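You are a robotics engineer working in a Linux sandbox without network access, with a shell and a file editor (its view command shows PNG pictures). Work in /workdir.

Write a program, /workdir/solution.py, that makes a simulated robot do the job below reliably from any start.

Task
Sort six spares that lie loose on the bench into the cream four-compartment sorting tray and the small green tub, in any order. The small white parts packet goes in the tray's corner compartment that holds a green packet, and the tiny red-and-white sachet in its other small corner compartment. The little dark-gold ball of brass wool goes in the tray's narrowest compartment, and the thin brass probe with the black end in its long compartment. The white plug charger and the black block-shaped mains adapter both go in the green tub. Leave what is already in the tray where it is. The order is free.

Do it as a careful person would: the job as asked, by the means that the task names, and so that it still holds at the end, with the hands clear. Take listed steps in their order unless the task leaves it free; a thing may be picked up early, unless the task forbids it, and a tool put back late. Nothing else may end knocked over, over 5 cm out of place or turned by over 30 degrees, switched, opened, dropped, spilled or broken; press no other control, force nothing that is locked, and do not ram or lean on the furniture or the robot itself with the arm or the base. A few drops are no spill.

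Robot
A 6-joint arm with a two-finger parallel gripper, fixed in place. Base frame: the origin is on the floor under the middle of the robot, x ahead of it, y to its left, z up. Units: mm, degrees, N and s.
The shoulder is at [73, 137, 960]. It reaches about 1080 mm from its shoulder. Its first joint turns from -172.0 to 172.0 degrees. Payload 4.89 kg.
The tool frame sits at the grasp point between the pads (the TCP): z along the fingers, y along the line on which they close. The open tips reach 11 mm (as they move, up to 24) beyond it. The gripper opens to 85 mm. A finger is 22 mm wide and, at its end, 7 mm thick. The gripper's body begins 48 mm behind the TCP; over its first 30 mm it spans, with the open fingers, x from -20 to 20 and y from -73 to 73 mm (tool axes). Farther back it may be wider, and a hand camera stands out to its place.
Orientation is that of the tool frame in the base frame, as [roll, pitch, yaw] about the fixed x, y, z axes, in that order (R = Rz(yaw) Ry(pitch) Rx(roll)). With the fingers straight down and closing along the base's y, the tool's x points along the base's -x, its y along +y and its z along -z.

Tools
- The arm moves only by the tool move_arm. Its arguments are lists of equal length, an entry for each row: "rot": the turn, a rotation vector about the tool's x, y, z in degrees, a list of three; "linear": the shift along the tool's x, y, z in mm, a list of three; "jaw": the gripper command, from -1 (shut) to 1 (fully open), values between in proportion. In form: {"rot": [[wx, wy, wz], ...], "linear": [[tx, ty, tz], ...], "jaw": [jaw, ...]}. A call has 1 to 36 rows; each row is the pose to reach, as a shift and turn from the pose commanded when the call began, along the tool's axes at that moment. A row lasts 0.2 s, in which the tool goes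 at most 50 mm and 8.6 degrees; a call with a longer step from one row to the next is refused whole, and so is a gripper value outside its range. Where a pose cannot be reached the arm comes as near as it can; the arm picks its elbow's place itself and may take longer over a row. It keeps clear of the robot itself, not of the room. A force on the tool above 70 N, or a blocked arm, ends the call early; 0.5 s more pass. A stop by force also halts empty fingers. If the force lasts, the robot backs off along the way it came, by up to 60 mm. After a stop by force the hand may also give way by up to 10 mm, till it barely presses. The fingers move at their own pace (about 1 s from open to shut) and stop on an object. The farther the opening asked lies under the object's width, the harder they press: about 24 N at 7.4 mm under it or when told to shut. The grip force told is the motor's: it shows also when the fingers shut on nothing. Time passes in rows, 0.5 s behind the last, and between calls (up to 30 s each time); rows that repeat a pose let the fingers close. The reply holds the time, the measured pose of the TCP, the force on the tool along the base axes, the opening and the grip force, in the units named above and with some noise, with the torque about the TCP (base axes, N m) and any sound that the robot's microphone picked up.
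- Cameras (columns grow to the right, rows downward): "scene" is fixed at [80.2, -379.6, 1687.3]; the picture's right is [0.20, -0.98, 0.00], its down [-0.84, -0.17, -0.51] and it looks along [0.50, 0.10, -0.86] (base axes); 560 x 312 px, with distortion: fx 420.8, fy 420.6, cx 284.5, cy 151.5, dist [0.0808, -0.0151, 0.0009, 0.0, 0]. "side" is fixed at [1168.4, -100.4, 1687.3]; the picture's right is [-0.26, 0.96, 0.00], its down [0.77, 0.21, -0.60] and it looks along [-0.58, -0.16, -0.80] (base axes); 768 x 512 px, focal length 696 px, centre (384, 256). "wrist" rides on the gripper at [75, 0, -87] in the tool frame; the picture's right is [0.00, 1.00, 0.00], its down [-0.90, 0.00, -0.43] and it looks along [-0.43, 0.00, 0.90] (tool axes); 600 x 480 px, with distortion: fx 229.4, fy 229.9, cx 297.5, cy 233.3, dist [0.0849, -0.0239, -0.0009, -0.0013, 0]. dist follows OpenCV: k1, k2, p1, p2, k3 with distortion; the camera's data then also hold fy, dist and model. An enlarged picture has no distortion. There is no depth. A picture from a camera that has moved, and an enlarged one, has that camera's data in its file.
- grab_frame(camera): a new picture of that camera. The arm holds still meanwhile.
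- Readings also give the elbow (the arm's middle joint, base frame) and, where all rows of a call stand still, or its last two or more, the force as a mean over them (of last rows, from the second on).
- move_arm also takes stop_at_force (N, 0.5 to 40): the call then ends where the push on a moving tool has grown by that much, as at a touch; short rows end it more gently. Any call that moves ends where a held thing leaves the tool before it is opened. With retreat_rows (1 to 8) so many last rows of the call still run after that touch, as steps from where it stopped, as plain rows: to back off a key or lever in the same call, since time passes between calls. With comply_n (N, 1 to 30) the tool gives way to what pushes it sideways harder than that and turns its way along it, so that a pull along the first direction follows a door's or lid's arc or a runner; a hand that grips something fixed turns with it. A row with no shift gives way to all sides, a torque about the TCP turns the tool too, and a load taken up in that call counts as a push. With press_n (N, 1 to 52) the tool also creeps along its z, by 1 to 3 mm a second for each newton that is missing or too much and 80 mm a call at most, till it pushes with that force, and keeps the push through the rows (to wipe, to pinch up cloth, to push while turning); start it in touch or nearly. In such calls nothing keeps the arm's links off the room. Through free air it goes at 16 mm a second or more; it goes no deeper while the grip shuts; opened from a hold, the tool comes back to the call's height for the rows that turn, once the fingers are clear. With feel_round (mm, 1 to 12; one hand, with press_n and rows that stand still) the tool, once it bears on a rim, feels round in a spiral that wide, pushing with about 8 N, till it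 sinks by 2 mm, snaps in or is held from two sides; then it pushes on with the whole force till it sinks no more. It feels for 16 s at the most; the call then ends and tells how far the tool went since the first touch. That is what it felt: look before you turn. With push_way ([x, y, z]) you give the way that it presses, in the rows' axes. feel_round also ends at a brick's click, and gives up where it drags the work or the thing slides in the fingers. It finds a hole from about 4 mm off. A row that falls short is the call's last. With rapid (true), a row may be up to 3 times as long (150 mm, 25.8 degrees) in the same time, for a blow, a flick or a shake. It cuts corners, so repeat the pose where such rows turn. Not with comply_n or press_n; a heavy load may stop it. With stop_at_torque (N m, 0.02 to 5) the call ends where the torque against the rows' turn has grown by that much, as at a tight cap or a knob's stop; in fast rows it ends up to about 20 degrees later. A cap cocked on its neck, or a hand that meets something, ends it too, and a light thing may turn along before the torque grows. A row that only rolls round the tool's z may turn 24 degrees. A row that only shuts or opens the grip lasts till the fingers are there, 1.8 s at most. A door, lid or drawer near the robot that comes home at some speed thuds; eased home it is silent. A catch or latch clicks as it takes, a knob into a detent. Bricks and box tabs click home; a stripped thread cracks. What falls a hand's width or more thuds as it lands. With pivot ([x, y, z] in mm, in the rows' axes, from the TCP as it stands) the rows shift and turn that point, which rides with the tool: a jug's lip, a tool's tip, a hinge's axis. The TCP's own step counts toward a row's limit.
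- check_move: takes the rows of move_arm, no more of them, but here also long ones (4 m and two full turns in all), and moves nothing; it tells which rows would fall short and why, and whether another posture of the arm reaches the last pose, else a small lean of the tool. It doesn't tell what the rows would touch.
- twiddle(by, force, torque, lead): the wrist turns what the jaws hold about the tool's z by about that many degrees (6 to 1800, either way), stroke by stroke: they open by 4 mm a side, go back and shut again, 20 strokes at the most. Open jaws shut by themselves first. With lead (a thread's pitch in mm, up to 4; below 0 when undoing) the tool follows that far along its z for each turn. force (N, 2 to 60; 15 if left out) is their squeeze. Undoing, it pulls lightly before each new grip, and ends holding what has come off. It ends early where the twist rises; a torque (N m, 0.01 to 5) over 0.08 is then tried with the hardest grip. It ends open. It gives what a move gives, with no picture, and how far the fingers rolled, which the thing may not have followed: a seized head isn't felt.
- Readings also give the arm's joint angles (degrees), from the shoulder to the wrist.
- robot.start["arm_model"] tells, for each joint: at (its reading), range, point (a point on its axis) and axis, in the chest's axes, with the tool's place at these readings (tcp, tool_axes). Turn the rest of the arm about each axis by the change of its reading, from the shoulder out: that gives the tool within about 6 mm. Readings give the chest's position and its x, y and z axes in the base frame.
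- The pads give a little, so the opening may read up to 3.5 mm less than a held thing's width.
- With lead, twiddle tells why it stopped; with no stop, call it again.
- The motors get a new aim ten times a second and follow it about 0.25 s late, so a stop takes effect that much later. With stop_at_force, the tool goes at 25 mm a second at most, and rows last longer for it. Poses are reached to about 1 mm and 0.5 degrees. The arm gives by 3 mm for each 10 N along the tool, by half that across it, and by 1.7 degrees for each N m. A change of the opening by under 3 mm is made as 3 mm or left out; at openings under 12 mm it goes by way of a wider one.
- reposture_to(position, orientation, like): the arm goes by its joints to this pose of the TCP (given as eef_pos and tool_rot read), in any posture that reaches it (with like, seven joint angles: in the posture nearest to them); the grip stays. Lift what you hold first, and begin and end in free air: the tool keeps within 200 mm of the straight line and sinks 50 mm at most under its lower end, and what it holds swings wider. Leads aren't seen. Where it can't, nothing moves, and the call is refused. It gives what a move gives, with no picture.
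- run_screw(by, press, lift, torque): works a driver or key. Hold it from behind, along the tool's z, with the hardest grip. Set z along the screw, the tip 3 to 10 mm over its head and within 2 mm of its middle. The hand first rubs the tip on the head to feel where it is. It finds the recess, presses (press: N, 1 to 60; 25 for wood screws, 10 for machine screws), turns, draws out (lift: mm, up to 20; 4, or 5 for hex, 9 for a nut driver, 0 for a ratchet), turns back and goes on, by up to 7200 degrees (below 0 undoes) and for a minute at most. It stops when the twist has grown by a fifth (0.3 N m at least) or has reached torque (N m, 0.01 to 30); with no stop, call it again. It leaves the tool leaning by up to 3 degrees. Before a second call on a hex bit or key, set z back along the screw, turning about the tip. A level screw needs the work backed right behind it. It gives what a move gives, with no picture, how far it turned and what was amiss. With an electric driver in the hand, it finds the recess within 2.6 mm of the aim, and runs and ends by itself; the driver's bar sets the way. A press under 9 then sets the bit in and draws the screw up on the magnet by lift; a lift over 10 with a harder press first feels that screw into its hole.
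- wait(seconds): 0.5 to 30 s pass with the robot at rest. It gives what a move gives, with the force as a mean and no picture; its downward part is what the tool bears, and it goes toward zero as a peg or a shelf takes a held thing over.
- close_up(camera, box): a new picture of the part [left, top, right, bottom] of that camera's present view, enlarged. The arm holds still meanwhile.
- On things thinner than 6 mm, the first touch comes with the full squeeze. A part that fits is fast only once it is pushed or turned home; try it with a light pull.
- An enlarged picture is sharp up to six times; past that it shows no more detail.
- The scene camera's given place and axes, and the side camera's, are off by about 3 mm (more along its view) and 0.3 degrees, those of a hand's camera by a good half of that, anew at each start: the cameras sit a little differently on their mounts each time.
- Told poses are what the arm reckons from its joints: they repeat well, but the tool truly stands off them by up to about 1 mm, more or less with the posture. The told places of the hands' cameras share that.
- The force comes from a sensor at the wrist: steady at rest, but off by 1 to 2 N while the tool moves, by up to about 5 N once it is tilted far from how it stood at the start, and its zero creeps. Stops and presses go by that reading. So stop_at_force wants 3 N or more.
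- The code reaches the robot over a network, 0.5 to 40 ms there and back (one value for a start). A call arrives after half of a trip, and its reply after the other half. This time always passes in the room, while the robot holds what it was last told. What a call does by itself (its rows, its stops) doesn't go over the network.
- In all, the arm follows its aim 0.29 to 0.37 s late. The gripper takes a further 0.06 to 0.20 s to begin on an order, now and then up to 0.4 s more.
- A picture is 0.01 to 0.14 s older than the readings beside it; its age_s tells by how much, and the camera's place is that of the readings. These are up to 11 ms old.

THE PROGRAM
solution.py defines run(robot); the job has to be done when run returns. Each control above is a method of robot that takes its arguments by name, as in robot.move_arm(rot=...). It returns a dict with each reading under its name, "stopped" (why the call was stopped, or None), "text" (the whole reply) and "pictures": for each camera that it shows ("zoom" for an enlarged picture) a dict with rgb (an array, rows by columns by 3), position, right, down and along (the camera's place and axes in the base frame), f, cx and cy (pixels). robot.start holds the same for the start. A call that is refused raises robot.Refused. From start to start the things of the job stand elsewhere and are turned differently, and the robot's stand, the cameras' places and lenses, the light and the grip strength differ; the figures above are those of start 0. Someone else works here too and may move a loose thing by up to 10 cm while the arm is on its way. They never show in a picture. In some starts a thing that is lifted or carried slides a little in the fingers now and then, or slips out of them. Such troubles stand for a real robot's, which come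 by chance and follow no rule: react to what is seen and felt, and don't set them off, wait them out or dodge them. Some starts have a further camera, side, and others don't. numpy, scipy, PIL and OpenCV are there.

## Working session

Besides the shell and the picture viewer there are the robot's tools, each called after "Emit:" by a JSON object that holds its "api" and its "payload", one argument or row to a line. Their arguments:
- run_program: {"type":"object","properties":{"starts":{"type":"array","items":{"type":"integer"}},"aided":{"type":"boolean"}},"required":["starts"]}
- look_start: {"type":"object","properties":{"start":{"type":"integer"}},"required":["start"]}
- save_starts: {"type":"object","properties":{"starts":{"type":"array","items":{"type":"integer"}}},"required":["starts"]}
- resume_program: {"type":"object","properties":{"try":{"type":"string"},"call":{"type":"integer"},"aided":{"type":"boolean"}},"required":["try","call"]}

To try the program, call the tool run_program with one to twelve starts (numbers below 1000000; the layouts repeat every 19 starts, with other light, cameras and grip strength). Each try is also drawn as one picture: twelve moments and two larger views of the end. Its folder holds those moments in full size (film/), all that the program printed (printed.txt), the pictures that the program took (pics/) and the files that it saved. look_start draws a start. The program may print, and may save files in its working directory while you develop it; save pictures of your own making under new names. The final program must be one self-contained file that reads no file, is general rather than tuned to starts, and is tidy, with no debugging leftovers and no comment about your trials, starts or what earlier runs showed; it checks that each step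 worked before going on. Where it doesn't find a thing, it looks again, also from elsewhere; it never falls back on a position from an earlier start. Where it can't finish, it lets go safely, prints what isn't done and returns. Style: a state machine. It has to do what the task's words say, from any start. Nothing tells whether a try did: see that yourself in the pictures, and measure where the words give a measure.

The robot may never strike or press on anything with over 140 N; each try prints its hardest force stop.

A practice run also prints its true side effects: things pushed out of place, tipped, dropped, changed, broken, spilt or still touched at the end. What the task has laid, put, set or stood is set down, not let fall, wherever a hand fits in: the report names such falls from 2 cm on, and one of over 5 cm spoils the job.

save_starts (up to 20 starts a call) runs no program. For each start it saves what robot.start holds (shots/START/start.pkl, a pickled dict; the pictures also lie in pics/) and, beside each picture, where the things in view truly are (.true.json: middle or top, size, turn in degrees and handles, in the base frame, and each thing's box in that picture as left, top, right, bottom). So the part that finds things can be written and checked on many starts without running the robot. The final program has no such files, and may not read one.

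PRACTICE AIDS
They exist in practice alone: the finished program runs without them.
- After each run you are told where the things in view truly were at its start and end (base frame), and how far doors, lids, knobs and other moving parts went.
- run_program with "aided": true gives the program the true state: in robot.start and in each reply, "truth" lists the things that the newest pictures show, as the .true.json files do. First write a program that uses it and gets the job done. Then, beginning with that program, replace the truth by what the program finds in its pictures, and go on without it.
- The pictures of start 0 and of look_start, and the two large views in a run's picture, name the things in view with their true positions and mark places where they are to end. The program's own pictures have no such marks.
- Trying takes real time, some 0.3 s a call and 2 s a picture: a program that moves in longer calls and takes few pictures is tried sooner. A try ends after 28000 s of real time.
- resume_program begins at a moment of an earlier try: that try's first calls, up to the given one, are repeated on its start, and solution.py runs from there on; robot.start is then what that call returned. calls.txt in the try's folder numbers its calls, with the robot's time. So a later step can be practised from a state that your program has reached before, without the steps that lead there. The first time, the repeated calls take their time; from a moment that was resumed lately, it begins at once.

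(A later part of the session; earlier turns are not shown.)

```bash
cd /workdir; ls dev; wc -l dev/p*.py; md5sum solution.py
```

```text
arm.py
build.sh
calib.py
data.py
dbg.py
ev.py
ev1.py
exp1.py
lib0.py
mont.py
mp.py
p1_head.py
p2_see.py
p3_plan.py
p4_arm.py
p4_arm.v1
p5_job.py
p5_job.v1
p6_debug.py
p7_drop.py
sh.py
slides.py
sm.py
t_chg.py
t_hand.py
t_see.py
t_tray.py
t_tray2.py
tp.py
vis0.py
   66 dev/p1_head.py
  372 dev/p2_see.py
  197 dev/p3_plan.py
  155 dev/p4_arm.py
  639 dev/p5_job.py
   54 dev/p6_debug.py
   14 dev/p7_drop.py
 1497 total
b7b56ceca25371641606f60536cde271  solution.py
```

```bash
cd /workdir/dev; cat p1_head.py p2_see.py
```

```text
"""Sorts six loose spares into the four-compartment tray and the green tub.

Everything is found with the hand camera, by fitting the known outline of each
thing to a colour cue. A state machine (class Job) takes the spares one by one:
look, grasp, carry, set down, check. Units: mm, degrees, N; base frame.
"""
from dataclasses import dataclass, replace
from enum import Enum, auto
from itertools import islice, product

import cv2
import numpy as np
from scipy.spatial.transform import Rotation

BENCH = 750.0           # height of the bench top
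FLOOR = BENCH + 2.0     # height of the floors of the tray and the tub


# ---------------------------------------------------------------- geometry

def unit(angle):
    """The level unit vector at this angle from the x axis."""
    return np.stack([np.cos(np.radians(angle)), np.sin(np.radians(angle))], -1)


def axes(angle):
    """Rows: the x and y axes of a level frame that is turned by this angle."""
    return np.array([unit(angle), unit(angle + 90)])


def bearing(vector):
    return float(np.degrees(np.arctan2(vector[1], vector[0])))


def wrap(angle, period=360.0):
    return (angle + period / 2) % period - period / 2


def at_height(xy, z):
    xy = np.asarray(xy, float)
    return np.concatenate([xy, np.broadcast_to(z, xy.shape[:-1])[..., None]], -1)


def grid(xs, ys):
    return np.stack(np.meshgrid(xs, ys), -1).astype(float)


def box_distance(points, half, radius=0.0):
    """Signed distance from a centred, rounded rectangle; negative inside."""
    over = np.abs(points) - half + radius
    return np.linalg.norm(np.maximum(over, 0), axis=-1) + np.minimum(over.max(-1), 0) - radius


def rounded_outline(length, width, radius, count=12):
    """Points on a rounded rectangle and their normals, each as [side, point, xy]."""
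    points, normals = [], []
    for side in range(4):
        out, along = (length / 2, width / 2) if side % 2 == 0 else (width / 2, length / 2)
        arc = unit(np.r_[-33.0, -15.0, np.zeros(count), 15.0, 33.0])
        spread = np.r_[-1, -1, np.linspace(-0.9, 0.9, count), 1, 1] * (along - radius)
        core = np.c_[np.full(count + 4, out - radius), spread]
        points.append((core + radius * arc) @ axes(90 * side))
        normals.append(arc @ axes(90 * side))
    return np.array(points), np.array(normals)


# ---------------------------------------------------------------- things

def hues(rgb):
    """How much redder than green, and greener than blue, as log ratios."""
    logs = np.log(rgb + 4.0)
    return logs[..., 0] - logs[..., 1], logs[..., 1] - logs[..., 2]


def whiteness(rgb):
    return np.clip(np.log(rgb[..., 2] + 4.0) - 2.5 * np.abs(hues(rgb)[0] + 0.02), 3.0, None)


def cool_whiteness(rgb):
    """Like whiteness, but low on cream too."""
    return np.clip(np.log(rgb[..., 2] + 4.0), 3.8, None) - 8 * np.clip(np.abs(hues(rgb)[0] + 0.025) - 0.025, 0, 0.1)


def blackness(rgb):
    return np.clip(-0.5 * np.log(rgb[..., 1] + 4.0) - 2 * np.abs(hues(rgb)[0]), -3.0, -1.9)


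def redness(rgb):
    red, green, blue = np.moveaxis(rgb, -1, 0)
    return np.clip((red - green - 2 * np.maximum(green - blue, 0)) / 100, 0.2, None)


def goldness(rgb):
    warm, yellow = hues(rgb)
    return np.clip(yellow - 0.7 * np.abs(warm - 0.25), -0.05, 0.8)


def oliveness(rgb):
    return np.minimum(goldness(rgb), 0.3)


def greenness(rgb):
    return np.clip(-hues(rgb)[0], -0.3, 0.6)


@dataclass(frozen=True)
class Kind:
    """What a thing looks like."""
    sizes: tuple        # length, width and height for each way it can lie
    corner: float       # radius of the outline's corners
    bevel: float        # its widest part lies this far inside its top and bottom
    cue: object         # colour measure that is high on the thing
    contrast: float     # step in the cue that counts as a clear edge
    colour: object      # tells from the two hues and the green level whether a spot has its colour
    share: float        # least share of its top that has this colour
    taper: float = 0.0  # how much its foot is set in from its rim
    fuzz: float = 0.0   # how ragged its outline is


KINDS = {
    "tray": Kind(((246.5, 210.5, 25),), 35, 0, whiteness, 0.3,
                 lambda a, b, g: (abs(a - 0.05) < 0.11) & (abs(b - 0.06) < 0.12) & (g > 95), 0.5, taper=12),
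    "tub": Kind(((108, 78, 40),), 12, 0, greenness, 0.25,
                lambda a, b, g: a < -0.15, 0.1, taper=6),
    "adapter": Kind(((50, 35, 26), (50, 26, 35), (35, 26, 50)), 8, 7, blackness, 0.2,
                    lambda a, b, g: (abs(a + 0.02) < 0.12) & (abs(b) < 0.12) & (g < 125), 0.75),
    "charger": Kind(((43, 36, 24), (43, 24, 36)), 6, 5, whiteness, 0.25,
                    lambda a, b, g: (abs(a) < 0.08) & (abs(b) < 0.08) & (b - a < 0.07) & (g > 120), 0.85),
    "packet": Kind(((60, 36, 17),), 1, 8.5, cool_whiteness, 0.17,
                   lambda a, b, g: (abs(a + 0.04) < 0.08) & (abs(b - 0.06) < 0.12) & (g > 110), 0.75),
    # The sachet is found by its red half, and the probe by its brass barrel.
    "sachet": Kind(((40, 8, 5),), 0.5, 2.5, redness, 0.2,
                   lambda a, b, g: (a > 0.35) & (b < 0.15), 0.5),
    "probe": Kind(((62, 8, 8),), 0.5, 4, goldness, 0.15,
                  lambda a, b, g: (abs(a - 0.3) < 0.22) & (b > a + 0.05) & (b > 0.25), 0.45),
    "ball": Kind(((24, 24, 21),), 12, 10.5, oliveness, 0.08,
                 lambda a, b, g: (a > 0) & (b > a - 0.1) & (b > 0.06) & (g < 160), 0.85, fuzz=2.0),
}
SPARES = ("adapter", "charger", "packet", "sachet", "probe", "ball")
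LOOKALIKES = {"charger": "packet", "packet": "charger"}
PRONG_LENGTH, PRONG_OFFSET = 19.0, 9.5
PROBE_ENDS = 18.0       # how far the probe's tip and end may stand out of its barrel


@dataclass(frozen=True)
class Thing:
    """Where a thing lies. The charger's yaw points along its prongs."""
    name: str
    xy: np.ndarray
    yaw: float
    size: tuple
    base: float = BENCH
    score: float = 0.0

    def to_base(self, points):
        return np.asarray(points, float) @ axes(self.yaw) + self.xy

    def to_own(self, points):
        return (np.asarray(points, float) - self.xy) @ axes(self.yaw).T


# ---------------------------------------------------------------- seeing

class View:
    """A white-balanced picture of the hand camera that knows where the hand hides it."""

    def __init__(self, picture, white, shift, holding):
        self.camera = picture
        self.position = np.asarray(picture["position"], float) + shift
        self.axes = np.array([picture["right"], picture["down"], picture["along"]], float)
        self.rgb = np.minimum(picture["rgb"] / white, 255 / white.max()).astype(np.float32)
        self.holding = holding
        self.cues = {}

    def grain(self, xy):
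        """Millimetres per pixel on the bench at this place."""
        return np.linalg.norm(at_height(xy, BENCH) - self.position) / self.camera["f"]

    def cue(self, kind):
        if (kind.cue, kind.fuzz) not in self.cues:
            blur = max(0.7, kind.fuzz / self.grain(self.position[:2]))
            self.cues[kind.cue, kind.fuzz] = kind.cue(cv2.GaussianBlur(self.rgb, (0, 0), blur))
        return self.cues[kind.cue, kind.fuzz]

    def sample(self, image, points):
        """The image's values at these points of the room, and which of them are in sight."""
        camera = self.camera
        x, y, depth = np.moveaxis((points - self.position) @ self.axes.T, -1, 0)
        x, y = x / np.maximum(depth, 1), y / np.maximum(depth, 1)
        seen = y < 0.075 + 0.5 * np.maximum(np.abs(x) - 0.55, 0)
        if self.holding:
            seen &= (np.abs(x) > 0.25) | (y < -0.25)
        if camera.get("dist") is not None:
            k1, k2, p1, p2, k3 = camera["dist"]
            r2 = np.minimum(x * x + y * y, 3.0)
            gain = 1 + r2 * (k1 + r2 * (k2 + r2 * k3))
            x, y = (x * gain + 2 * p1 * x * y + p2 * (r2 + 2 * x * x),
                    y * gain + 2 * p2 * x * y + p1 * (r2 + 2 * y * y))
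        column = camera["f"] * x + camera["cx"] - 0.5
        row = camera.get("fy", camera["f"]) * y + camera["cy"] - 0.5
        seen &= (column > 0) & (row > 0) & (column < image.shape[1] - 1) & (row < image.shape[0] - 1)
        maps = [m.reshape(-1, m.shape[-1]).astype(np.float32) for m in (column, row)]
        values = cv2.remap(image, *maps, cv2.INTER_LINEAR, borderMode=cv2.BORDER_REPLICATE)
        return values.reshape(seen.shape + image.shape[2:]), seen

    def colours(self, thing, points, height):
        """The colours at these points of a thing's own frame."""
        return self.sample(self.rgb, at_height(thing.to_base(points), thing.base + height))[0]


def silhouette(view, thing):
    """A thing's outline as this view has it: own xy, normals and heights."""
    kind = KINDS[thing.name]
    length, width, height = thing.size
    top, normals = rounded_outline(length, width, min(kind.corner, width / 2))
    foot = top - kind.taper * normals
    levels = thing.base + height - kind.bevel, thing.base + kind.bevel
    eye = thing.to_own(view.position[:2])
    slants = [np.arctan(((ring - eye) * normals).sum(-1) / (view.position[2] - level))
              for ring, level in zip((top, foot), levels)]
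    upper, slant = slants[0] >= slants[1], np.maximum(*slants)
    points = np.where(upper[..., None], top, foot) - kind.bevel * (1 - np.cos(slant))[..., None] * normals
    return points, normals, np.where(upper, *levels) + kind.bevel * np.sin(slant)


def edge_steps(view, kind, outline, poses, span):
    """The cue's fall across an outline, in clear edges, for each pose (x, y, yaw, growth)."""
    points, normals, heights = outline
    x, y, yaw, growth = poses.T[..., None, None]
    spots = np.stack([points @ [1, 1j] + (growth + offset) * (normals @ [1, 1j])
                      for offset in (-min(span, kind.sizes[0][1] / 2), span)])
    spots = spots * np.exp(1j * np.radians(yaw)) + x + 1j * y
    values, seen = view.sample(view.cue(kind), at_height(np.stack([spots.real, spots.imag], -1), heights))
    seen = seen.all(0)
    return (values[0] - values[1]) / kind.contrast * seen, seen


def fit(view, thing, whole=True):
    """Moves a thing's outline on to its edges in the view and scores how well it lies on them.

    With whole, every side has to show; else only the part that is in sight counts.
    """
    kind, length, grain = KINDS[thing.name], thing.size[0], view.grain(thing.xy)
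    outline = silhouette(view, thing)
    finest = max(0.8, 1.2 * grain, 1.5 * kind.fuzz)
    slack = 0.6 + 0.6 * grain + 0.008 * length + kind.fuzz / 2 + (0 if thing.name in SPARES else 3)
    nudges = np.stack(np.meshgrid(*[[0.0, -1.0, 1.0]] * 4), -1).reshape(-1, 4)
    pose = np.array([*thing.xy, thing.yaw, 0.0])
    for step in (6, 3, 3, 1.5, 1.5, 0.8, 0.4, 0.2)[thing.size[1] < 30:]:
        poses = pose + nudges * [step, step, np.degrees(2 * step / length), step / 2]
        poses[:, 3] = np.clip(poses[:, 3], -slack, slack)
        steps, seen = edge_steps(view, kind, outline, poses, max(finest, 1.3 * step))
        pose = poses[np.argmax(np.arcsinh(steps).sum((1, 2)) / (seen.sum((1, 2)) + 4))]
    (near,), (seen,) = edge_steps(view, kind, outline, pose[None], finest + 0.8)
    (far,), _ = edge_steps(view, kind, outline, pose[None], 2.2 * (finest + 0.8))
    sharpness = np.clip(near / np.maximum(0.7 * far, 0.1), 0, 1)
    sides = (np.tanh(np.maximum(near, 0)) * sharpness ** 2).sum(1)
    if whole:
        score = (sides.mean() + sides.min()) / 2 / seen.shape[1]
    else:
        score = sides.sum() / max(seen.sum(), 0.25 * seen.size)
    return replace(thing, xy=pose[:2], yaw=float(pose[2]), score=float(score))


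def likely_places(view, name, centre, radius, base):
    """Yields the places within a radius where the cue stands out in the thing's shape, best first."""
    kind = KINDS[name]
    length, width, height = kind.sizes[0]
    cell = float(np.clip(width / 10, 1.3, 4.0))
    border = max(4.0, width / 8)
    ticks = np.arange(-radius - length, radius + length, cell)
    offsets = grid(ticks, ticks)
    plan, seen = view.sample(view.cue(kind), at_height(centre + offsets, base + 0.7 * height))
    wanted = seen & (np.linalg.norm(offsets, axis=-1) < radius)
    if not wanted.any():
        return
    plan[~seen] = np.percentile(plan[seen], 20)
    half = int((np.hypot(length, width) / 2 + border) / cell) + 1
    rows, columns = np.nonzero(wanted)
    crop = np.s_[max(rows.min() - half, 0):rows.max() + half, max(columns.min() - half, 0):columns.max() + half]
    plan, wanted, offsets = plan[crop], wanted[crop], offsets[crop]
    stencil = grid(*[np.arange(-half, half + 1) * cell] * 2)
    yaws = np.arange(0, 180, 7.5 if max(length / width, length / 40) > 4 else 15 if length > width else 180)
    answers = []
    for yaw in yaws:
        distance = box_distance(stencil @ axes(yaw).T, np.array([length, width]) / 2, kind.corner)
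        inside, around = (distance < 0) & (distance > -2 * border - 12), (distance >= 0) & (distance < border)
        answers.append(cv2.filter2D(plan, -1, inside / inside.sum() - around / around.sum()))
    answer = np.where(wanted, np.max(answers, 0), -np.inf)
    for _ in range(40):
        peak = np.unravel_index(np.argmax(answer), answer.shape)
        if answer[peak] < 0.2 * kind.contrast:
            return
        yaw = float(yaws[np.argmax([each[peak] for each in answers])])
        yield Thing(name, centre + offsets[peak], yaw, kind.sizes[0], base)
        answer[np.linalg.norm(offsets - offsets[peak], axis=-1) < 0.4 * length] = -np.inf


def top_patch(thing):
    """Points of a thing's own frame that cover the middle of its top."""
    return grid(np.linspace(-0.38, 0.38, 15) * thing.size[0], np.linspace(-0.32, 0.32, 9) * thing.size[1])


def colour_share(view, thing):
    """The share of a thing's top that has its colour, over the share that it needs."""
    kind = KINDS[thing.name]
    rgb = view.colours(thing, top_patch(thing), thing.size[2] - kind.bevel / 2)
    return kind.colour(*hues(rgb), rgb[..., 1]).mean() / kind.share


def bench_share(view, points):
    """For each row of points, the share that shows the bare, dark red bench top."""
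    rgb, seen = view.sample(view.rgb, at_height(points, BENCH))
    warm, yellow = hues(rgb)
    return (seen & (warm > 0.1) & (warm < 1.0) & (yellow < 0.5 * warm + 0.02)).mean(-1)


def line_strength(view, thing, patch, height):
    """How much a thin line that runs along the rows of this patch stands out."""
    profile = np.median(np.log(view.colours(thing, patch, height) + 4), 1)
    return np.abs(profile - np.linspace(profile[0], profile[-1], len(profile))).mean()


def with_white_half(view, stripe):
    """The whole sachet, if a white stripe lies beside this red one."""
    for side in (-1, 1):
        rgb = view.colours(stripe, grid(np.linspace(-16, 16, 9), side * np.linspace(6.5, 9.5, 3)), 3)
        beyond = view.colours(stripe, grid(np.linspace(-16, 16, 9), -side * np.linspace(6.5, 9.5, 3)), 3)
        white = np.median(whiteness(rgb))
        if white > 4.6 and white > np.median(whiteness(beyond)):
            return replace(stripe, xy=stripe.to_base([0, 4 * side]), size=(40, 16, 5))
    return None


def facing_prongs(view, body):
    """The charger with its yaw along the prongs: at their end two thin lines stand out."""
    _, width, height = body.size
    prongs = [(s * PRONG_OFFSET, height / 2) if width > height else (0, height / 2 + s * PRONG_OFFSET)
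              for s in (-1, 1)]
    stretch, across = body.size[0] / 2 + np.linspace(6, 15, 8), np.linspace(-5, 5, 21)
    ahead, behind = (min(line_strength(view, body, grid(end * stretch, offset + across), level)
                         for offset, level in prongs) for end in (1, -1))
    return body if ahead >= behind else replace(body, yaw=body.yaw + 180)


def best_fit(view, guess):
    """The best fit near a guess, which may be off along a slim thing, or a squat thing's wrong way round."""
    length, width, _ = guess.size
    if length > 2 * width:
        starts = [replace(guess, xy=guess.to_base([shift * length, 0])) for shift in (-0.18, 0.18)]
    else:
        starts = [replace(guess, yaw=guess.yaw + turn) for turn in (90, 45, -45) if length > width]
    best = fit(view, guess)
    for start in starts:
        if 0.1 < best.score < 0.85:
            best = max(best, fit(view, start), key=lambda each: each.score)
    if 0.2 < best.score < 0.85:
        others = [fit(view, replace(best, size=size, yaw=best.yaw + turn))
                  for size in KINDS[guess.name].sizes[1:] for turn in (0, 90)]
        best = max([best] + others, key=lambda each: each.score + 0.15 * (each is best))
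    return best


def is_lookalike(view, thing):
    """Whether the other white thing fits this place better."""
    if thing.name not in LOOKALIKES or thing.score > 0.93:
        return False
    places = likely_places(view, LOOKALIKES[thing.name], thing.xy, 18, thing.base)
    rivals = [best_fit(view, place) for place in islice(places, 1)]
    return any(rival.score > thing.score and colour_share(view, rival) >= 1 for rival in rivals)


def bench_about(view, thing):
    """The share of bare bench in what lies round the thing."""
    ring = thing.xy + (np.hypot(*thing.size[:2]) / 2 + 10) * unit(np.arange(0, 360, 10.0))
    return bench_share(view, ring[None])[0]


def on_bench(view, thing):
    return bench_about(view, thing) > 0.3


def find(view, name, centre, radius, base=BENCH, least=0.6, possible=lambda view, thing: True):
    """Every sighting of a thing at a possible place within a radius, the best first."""
    places = likely_places(view, name, np.asarray(centre, float), radius, base)
    sightings = []
    for guess in islice((place for place in places if colour_share(view, place) > 0.6 and possible(view, place)), 6):
        if any(np.linalg.norm(guess.xy - seen.xy) < 0.6 * seen.size[0] and seen.score > 0.85 for seen in sightings):
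            continue
        thing = best_fit(view, guess)
        if thing.score < least or colour_share(view, thing) < 1:
            continue
        if not possible(view, thing) or is_lookalike(view, thing):
            continue
        if name == "sachet":
            thing = with_white_half(view, thing)
        elif name == "charger":
            thing = facing_prongs(view, thing)
        if thing is not None:
            sightings.append(thing)
    return distinct(sightings)


def distinct(sightings):
    """The sightings, best first, without the repeats of one place."""
    ranked = sorted(sightings, key=lambda each: -each.score)
    return [thing for k, thing in enumerate(ranked)
            if all(np.linalg.norm(thing.xy - better.xy) > 0.6 * thing.size[0] for better in ranked[:k])]


def has_moved(view, container):
    """Whether the view has a fair part of a container's expected outline, and mostly no edge there."""
    pose = np.array([[*container.xy, container.yaw, 0.0]])
    steps, seen = edge_steps(view, KINDS[container.name], silhouette(view, container), pose, 5.0)
    return seen.sum() >= 6 and (steps > 0.7).sum() < 0.5 * seen.sum()


def slide_in_hand(view, thing):
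    """How far a held thing lies along its length from where it is expected; 0 if its ends do not show."""
    kind = KINDS[thing.name]
    points, normals, heights = (part[::2, 4:-4] for part in silhouette(view, thing))
    slides = np.arange(-24, 24.1, 0.5)
    ends = points + slides[:, None, None, None] * [1, 0]
    inner, outer = (view.sample(view.cue(kind), at_height(thing.to_base(ends + reach * normals), heights))[0]
                    for reach in (-2.5, 2.5))
    steps = np.median(inner - outer, -1) / kind.contrast
    best = np.argmax(np.arcsinh(2 * steps).sum(1) - np.abs(slides) / 20)
    return float(slides[best]) if steps[best].min() > 0.5 else 0.0


def white_balance(picture):
    """The camera's colour cast, from the gripper's nearly neutral body at the picture's foot."""
    rows, columns = picture["rgb"].shape[:2]
    body = picture["rgb"][int(0.88 * rows):int(0.98 * rows), int(0.4 * columns):int(0.6 * columns)]
    tint = body.reshape(-1, 3).mean(0) / [1.045, 1.0, 0.97]
    return tint / tint[1]
```

```bash
cd /workdir/dev; cat p3_plan.py p4_arm.py
```

```text
# ---------------------------------------------------------------- the tray and the tub

# The tray's own x runs along its length, and its y toward the three small compartments.
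TRAY_INSIDE, TRAY_INSIDE_CORNER = np.array([112.0, 96.0]), 25.0
DIVIDER_HEIGHT = 21.0
DIVIDERS = (((-112, -16.5), (112, -16.5)), ((-29.5, -16.5), (-29.5, 96)), ((26, -16.5), (26, 96)))
COMPARTMENTS = {                                # least x, least y, greatest x, greatest y
    "first corner": (-120, -14, -32, 104),
    "narrow": (-27, -14, 23.5, 104),
    "second corner": (28.5, -14, 120, 104),
    "long": (-120, -104, 120, -19),
}
CELL = 1.5
TRAY_PLAN = grid(np.arange(-123, 123.1, CELL), np.arange(-105, 105.1, CELL))
TUB_INSIDE = np.array([46.5, 33.5])             # half sizes, a little above its floor
CHARGER_TILT = 24.0


def room_in(compartment, points):
    """How far these points of the tray's frame lie inside a compartment's walls."""
    low, high = np.reshape(COMPARTMENTS[compartment], (2, 2))
    return -np.maximum(box_distance(points - (low + high) / 2, (high - low) / 2),
                       box_distance(points, TRAY_INSIDE, TRAY_INSIDE_CORNER))


def facing_dividers(view, tray):
    """The tray, turned the way round in which its dividers lie where the view shows them."""
    def evidence(turned):
        total = 0.0
        for start, end in np.array(DIVIDERS, float):
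            across = np.linspace(-7, 7, 29)[:, None, None] * unit(bearing(end - start) + 90)
            total += line_strength(view, turned, np.linspace(start, end, 40)[4:-4] + across, DIVIDER_HEIGHT)
        return total
    return max(tray, replace(tray, yaw=tray.yaw + 180), key=evidence)


def tray_contents(view, tray):
    """Which cells of the tray's plan are taken, and the compartment for each of its spares."""
    rgb = view.colours(tray, TRAY_PLAN, 4)
    warm, yellow = hues(cv2.GaussianBlur(rgb, (0, 0), 0.8))
    floor = np.max([room_in(name, TRAY_PLAN) for name in COMPARTMENTS], 0) > 2
    warmer, yellower = warm - np.median(warm[floor]), yellow - np.median(yellow[floor])
    taken = (warmer + yellower < -0.035) | (np.abs(warmer) + np.abs(yellower) > 0.11)
    taken |= rgb[..., 1] < 0.55 * np.median(rgb[floor][:, 1])
    taken = cv2.morphologyEx((taken & floor).astype(np.uint8), cv2.MORPH_CLOSE, np.ones((7, 7), np.uint8))
    taken = cv2.medianBlur(taken, 3) > 0
    green = {name: np.sum((warm < -0.3) & (room_in(name, TRAY_PLAN) > 0)) * CELL ** 2
             for name in ("first corner", "second corner")}
    without_green, with_green = sorted(green, key=green.get)
    if green[with_green] < 300:
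        return taken, None
    return taken, {"packet": with_green, "sachet": without_green, "ball": "narrow", "probe": "long"}


def hue_change(before, now, thing):
    """How much the part of the tray's floor behind a thing differs between two pairs of view and tray."""
    view, tray = now
    eye = view.position
    stretch = (eye[2] - BENCH - 4) / (eye[2] - thing.base - thing.size[2] / 2)
    behind = tray.to_own(eye[:2] + stretch * (thing.to_base(top_patch(thing)) - eye[:2]))
    first, second = (np.array(hues(view.colours(tray, behind, 4))) for view, tray in (before, now))
    return np.abs(second - first).sum(0).mean()


def footprint(thing):
    """Half the length and width that a thing covers, with its thin ends."""
    ends = {"probe": PROBE_ENDS, "charger": PRONG_LENGTH}.get(thing.name, 0.0)
    return np.array([thing.size[0] / 2 + ends, thing.size[1] / 2])


def free_spot(compartment, taken, thing, grasp):
    """Where in the tray's frame (xy, yaw) the thing and the fingers have the most room."""
    room = room_in(compartment, TRAY_PLAN).astype(np.float32)
    clear = cv2.distanceTransform((~taken | (room < 0)).astype(np.uint8), cv2.DIST_L2, 5) * CELL
    crowding = np.exp(-clear / 3).astype(np.float32)
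    stencil = grid(*[np.arange(-36, 37) * CELL] * 2)
    hand_half = np.array([FINGER_WIDTH / 2, (grasp.width + RELEASE_PLAY) / 2 + FINGER_BACK])
    best = np.inf, None, None
    for yaw in np.arange(0, 180, 7.5):
        own = stencil @ axes(yaw).T
        body = box_distance(own, footprint(thing), KINDS[thing.name].corner) < 0
        hand = box_distance(own, hand_half + [abs(grasp.along), 0]) < 0
        walls = cv2.erode(room, (body | hand).astype(np.uint8), borderValue=-10)
        cost = (np.maximum(2 - walls, 0) + 0.6 * np.exp(-np.maximum(walls, 0) / 4)
                + 2.0 * cv2.filter2D(crowding, -1, body / body.sum())
                + 0.8 * cv2.dilate(crowding, hand.astype(np.uint8))
                + 2.0 * cv2.filter2D(crowding, -1, hand / hand.sum()))
        cell = np.unravel_index(np.argmin(cost), cost.shape)
        if cost[cell] < best[0]:
            best = cost[cell], TRAY_PLAN[cell], float(yaw)
    return best[1:]


# ---------------------------------------------------------------- grasps

FINGER_WIDTH, FINGER_BACK = 22.0, 13.0
RELEASE_PLAY = 4.0      # how much wider than a thing the fingers open to let it go
DRAG_LENGTH = 28.0
THIN_SPARES = ("probe", "sachet")
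GRIP_HEIGHT = {"adapter": 8.0, "charger": 8.0, "packet": 3.0, "ball": 2.5, "probe": 0.8, "sachet": 0.6}


def tip_reach(opening):
    """How far the finger tips stand beyond the TCP."""
    return float(np.interp(opening, (0, 12, 25, 40, 55, 70, 85), (23.7, 23.9, 23.6, 22.3, 19.8, 16.0, 10.7)))


@dataclass(frozen=True)
class Grasp:
    heading: float      # the fingers close across this direction
    along: float        # how far from the thing's middle, along the heading
    width: float
    opening: float
    crosswise: bool     # it spans the thing's length, and so serves only to move it aside
    clearance: float
    cost: float


def raised_edges(thing):
    """Points (x, y, z) along the edges of a thing that a finger could strike."""
    length, width, height = thing.size
    kind = KINDS[thing.name]
    rings = [(0.0, height)]
    if kind.taper:
        rings += [(4.5, height), (4.5 + kind.taper / 3, height / 2), (3 + kind.taper, 5)]
    elif thing.name == "probe":
        length += 2 * PROBE_ENDS
    points = [at_height(thing.to_base(rounded_outline(length - 2 * inset, width - 2 * inset,
                                                      max(kind.corner - inset, 0.5), int(length / 3))[0]),
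                        thing.base + level).reshape(-1, 3) for inset, level in rings]
    lines = []
    if thing.name == "tray":
        lines = [(start, end, DIVIDER_HEIGHT) for start, end in DIVIDERS]
    elif thing.name == "charger":
        lines = [((length / 2, y), (length / 2 + PRONG_LENGTH, y), height / 2 + 2)
                 for y in (-PRONG_OFFSET - 2, 0, PRONG_OFFSET + 2)]
    points += [at_height(thing.to_base(np.linspace(start, end, 80)), thing.base + level)
               for start, end, level in lines]
    return np.vstack(points)


def hand_clearance(xy, heading, opening, tips, obstacles):
    """The least level distance from the obstacles to the hand, with its tips at this height."""
    above = obstacles[obstacles[:, 2] > tips]
    rise = above[:, 2] - tips
    half = np.c_[np.interp(rise, (36, 42), (FINGER_WIDTH / 2, 20)),
                 opening / 2 + np.interp(rise, (4, 6, 37, 45, 90), (7.5, FINGER_BACK, FINGER_BACK, 25, 45))]
    return box_distance((above[:, :2] - xy) @ axes(heading).T, half).min(initial=50.0)


def plan_grasp(thing, obstacles):
    """The grasp across the thing that keeps the fingers clear of what stands about it."""
    length, width, _ = thing.size
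    if thing.name == "ball":
        ways = [(heading, 21.0, 7.0) for heading in np.arange(0, 180, 15.0)]
    else:
        ways = [(thing.yaw, width, length / 2 - 12)]
        if thing.name not in THIN_SPARES:
            ways.append((thing.yaw + 90, length, width / 2 - 8))
    tips = thing.base + GRIP_HEIGHT[thing.name]
    near = obstacles[np.linalg.norm(obstacles[:, :2] - thing.xy, axis=1) < 130]
    grasps = []
    for (heading, span, spare), share, play in product(ways, (0, -0.5, 0.5, -1, 1), (8, 5, 3)):
        crosswise = span > width
        along = share * spare
        clear = hand_clearance(thing.xy + along * unit(heading), heading, span + 2 * play, tips, near)
        turn = abs(wrap(heading - bearing(thing.xy), 180))
        cost = (2 * max(3 - clear, 0) + 0.05 * max(10 - clear, 0) + 1.5 * abs(share)
                + 0.4 * (8 - play) + 5 * crosswise + 0.001 * turn)
        grasps.append(Grasp(heading, along, span, span + 2 * play, crosswise, clear, cost))
    return min(grasps, key=lambda grasp: grasp.cost)


def plan_drag(thing, obstacles):
    """Where the shut finger tips can stand on a thin thing, and the heading that leads into the open."""
    def room(heading):
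        return np.linalg.norm(obstacles[:, :2] - thing.xy - DRAG_LENGTH * unit(heading), axis=1).min()

    heading = max(np.arange(0, 360, 15.0), key=room)
    for offset in np.arange(0, thing.size[1] / 2 + 7, 1.5):
        xy = thing.xy + offset * unit(heading)
        if hand_clearance(xy, heading, 0, thing.base + thing.size[2], obstacles) > 2:
            break
    return xy, heading


def open_ground(views, near, obstacles):
    """The nearest place on the bench with room all round it, or None."""
    places = near + grid(*[np.arange(-200, 201, 10)] * 2).reshape(-1, 2)
    disc = np.vstack([radius * unit(np.arange(0, 360, 20.0)) for radius in (15, 35, 55)])
    bare = np.max([bench_share(view, places[:, None] + disc) for view in views], 0) > 0.93
    for place in sorted(places[bare], key=lambda place: np.linalg.norm(place - near)):
        if np.linalg.norm(obstacles[:, :2] - place, axis=1).min(initial=np.inf) > 55:
            return place
    return None


# ---------------------------------------------------------------- the arm

UPRIGHT = np.zeros(2)
TOUCH = 4.0             # the force at which a guarded move ends


class Slipped(Exception):
    """The held thing has left the fingers."""


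class Blocked(Exception):
    """A move that should have been free was stopped."""


def attitude(heading, lean=UPRIGHT):
    """The tool's axes. It points down, tipped toward lean, with its camera behind the heading."""
    turn = (Rotation.from_rotvec([lean[1], -lean[0], 0], degrees=True)
            * Rotation.from_euler("z", heading, degrees=True))
    return turn.as_matrix() @ np.diag([-1.0, 1.0, -1.0])


def wrist_heading(heading, xy, period=360.0):
    """Of the headings that do the same, the one that turns the wrist least at this place."""
    neutral = bearing(xy) - 12
    return neutral + wrap(heading - neutral, period)


class Arm:
    def __init__(self, robot):
        self.robot = robot
        self.reading = robot.start
        self.opening = 85.0
        self.held_width = None

    @property
    def position(self):
        return np.array(self.reading["eef_pos"], float)

    @property
    def axes(self):
        return Rotation.from_euler("xyz", self.reading["tool_rot"], degrees=True).as_matrix()

    @property
    def gap(self):
        return self.reading["finger_gap"]

    @property
    def squeeze(self):
        return self.reading["finger_force"]

    def holds(self, width):
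        """Whether the fingers still press on a thing of this width."""
        return self.gap > 0.4 * width and self.squeeze > 0.5

    def posture(self):
        """The tool's heading, counted on through the wrist's range, and its lean."""
        along = self.axes[:, 2]
        lean = np.degrees(np.arctan2(np.hypot(*along[:2]), -along[2])) * unit(bearing(along))
        heading = -bearing((attitude(0, lean).T @ self.axes)[:, 0] * [1, 1, 0])
        joints = self.reading["joint angles"]
        rough = joints[0] - joints[-1]
        return rough + wrap(heading - rough), lean

    def rows(self, poses):
        """The rows of a call that lead through these poses (position, axes)."""
        here, now = self.position, self.axes
        return {"rot": [Rotation.from_matrix(now.T @ turn).as_rotvec(degrees=True).tolist() for _, turn in poses],
                "linear": [(now.T @ (position - here)).tolist() for position, _ in poses],
                "jaw": [self.opening / 42.5 - 1] * len(poses)}

    def reaches(self, position, lean=UPRIGHT):
        """Whether the arm gets there without being fully stretched."""
        beyond = position + 10 * np.append(unit(bearing(position)), 0)
        reply = self.robot.check_move(**self.rows([(beyond, attitude(bearing(position), lean))]))
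        return "would fall short" not in reply["text"]

    def move(self, position, heading=None, lean=None, opening=None, step=40.0, guarded=False, **how):
        """Moves in a straight line. Tells whether a guarded move ended at a touch."""
        start, (first_heading, first_lean) = self.position, self.posture()
        shift = np.asarray(position, float) - start
        turn = 0.0 if heading is None else heading - first_heading
        tip = UPRIGHT if lean is None else lean - first_lean
        if opening is not None:
            self.opening = float(np.clip(opening, 0, 85))
        if guarded:
            how["stop_at_force"] = TOUCH
        count = int(np.ceil(max(np.linalg.norm(shift) / step, (abs(turn) + np.linalg.norm(tip)) / 7, 0.5)))
        for shares in np.array_split(np.arange(1, count + 1) / count, 1 + max(count // 35, int(abs(turn) // 140))):
            poses = [(start + share * shift, attitude(first_heading + share * turn, first_lean + share * tip))
                     for share in np.append(shares, shares[-1])]
            self.reading = self.robot.move_arm(**self.rows(poses), **how)
            stopped = self.reading["stopped"]
            if self.held_width is not None and ("left" in str(stopped) or not self.holds(self.held_width)):
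                raise Slipped
            if stopped and guarded:
                return True
            if stopped:
                raise Blocked(stopped)
        return False

    def to_height(self, z, **how):
        return self.move(np.append(self.position[:2], z), **how)

    def travel(self, position, heading, lean=UPRIGHT, opening=None):
        """Goes to a pose in free air, and first straight up if it stands among the things."""
        clear = min(position[2], BENCH + 90)
        if self.position[2] < clear - 2:
            self.to_height(clear)
        self.move(position, heading, lean, opening)

    def settle(self, position, heading, lean=UPRIGHT):
        """Takes out what is left of the error after a long move."""
        if np.linalg.norm(self.position - position) > 1.0:
            self.move(position, heading, lean)

    def lower(self, position, heading, lean, step):
        """Goes down till something is touched. A touch counts when it is felt again in the same place."""
        last_touch = np.inf
        while self.move(position, heading, lean, step=step, guarded=True):
            height = self.position[2]
            if height < position[2] + 6 or last_touch - height < 1.0:
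                return True
            last_touch, step = height, min(step, 1.2)
        return False

    def stand(self, count, **how):
        self.reading = self.robot.move_arm(**self.rows([(self.position, self.axes)] * count), **how)

    def grip(self, opening):
        """Sets the fingers and waits till they stand."""
        self.held_width = None
        self.opening = float(np.clip(opening, 0, 85))
        for _ in range(3):
            before = self.gap
            self.stand(3)
            if abs(self.gap - self.opening) < 1.5 or abs(self.gap - before) < 0.5 or self.squeeze > 15:
                break

    def pinch(self, width, hardest):
        """Takes a flat thing with a few newtons, as a full squeeze pops it out, and tries the hold."""
        for _ in range(3):
            self.grip(width + 4.5)
            self.stand(5, press_n=2)
            self.opening = width - 1.0
            self.stand(8, press_n=2)
            on_bench_top = self.position
            self.to_height(on_bench_top[2] + 5, step=2)
            lifted = self.squeeze
            self.reading = self.robot.wait(seconds=2)
            if min(lifted, self.squeeze) > 1.8 and max(lifted, self.squeeze) < hardest:
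                return True
            if self.gap < self.opening + 0.3 and not self.holds(width):
                break
            self.move(on_bench_top, step=2)
        return False
```

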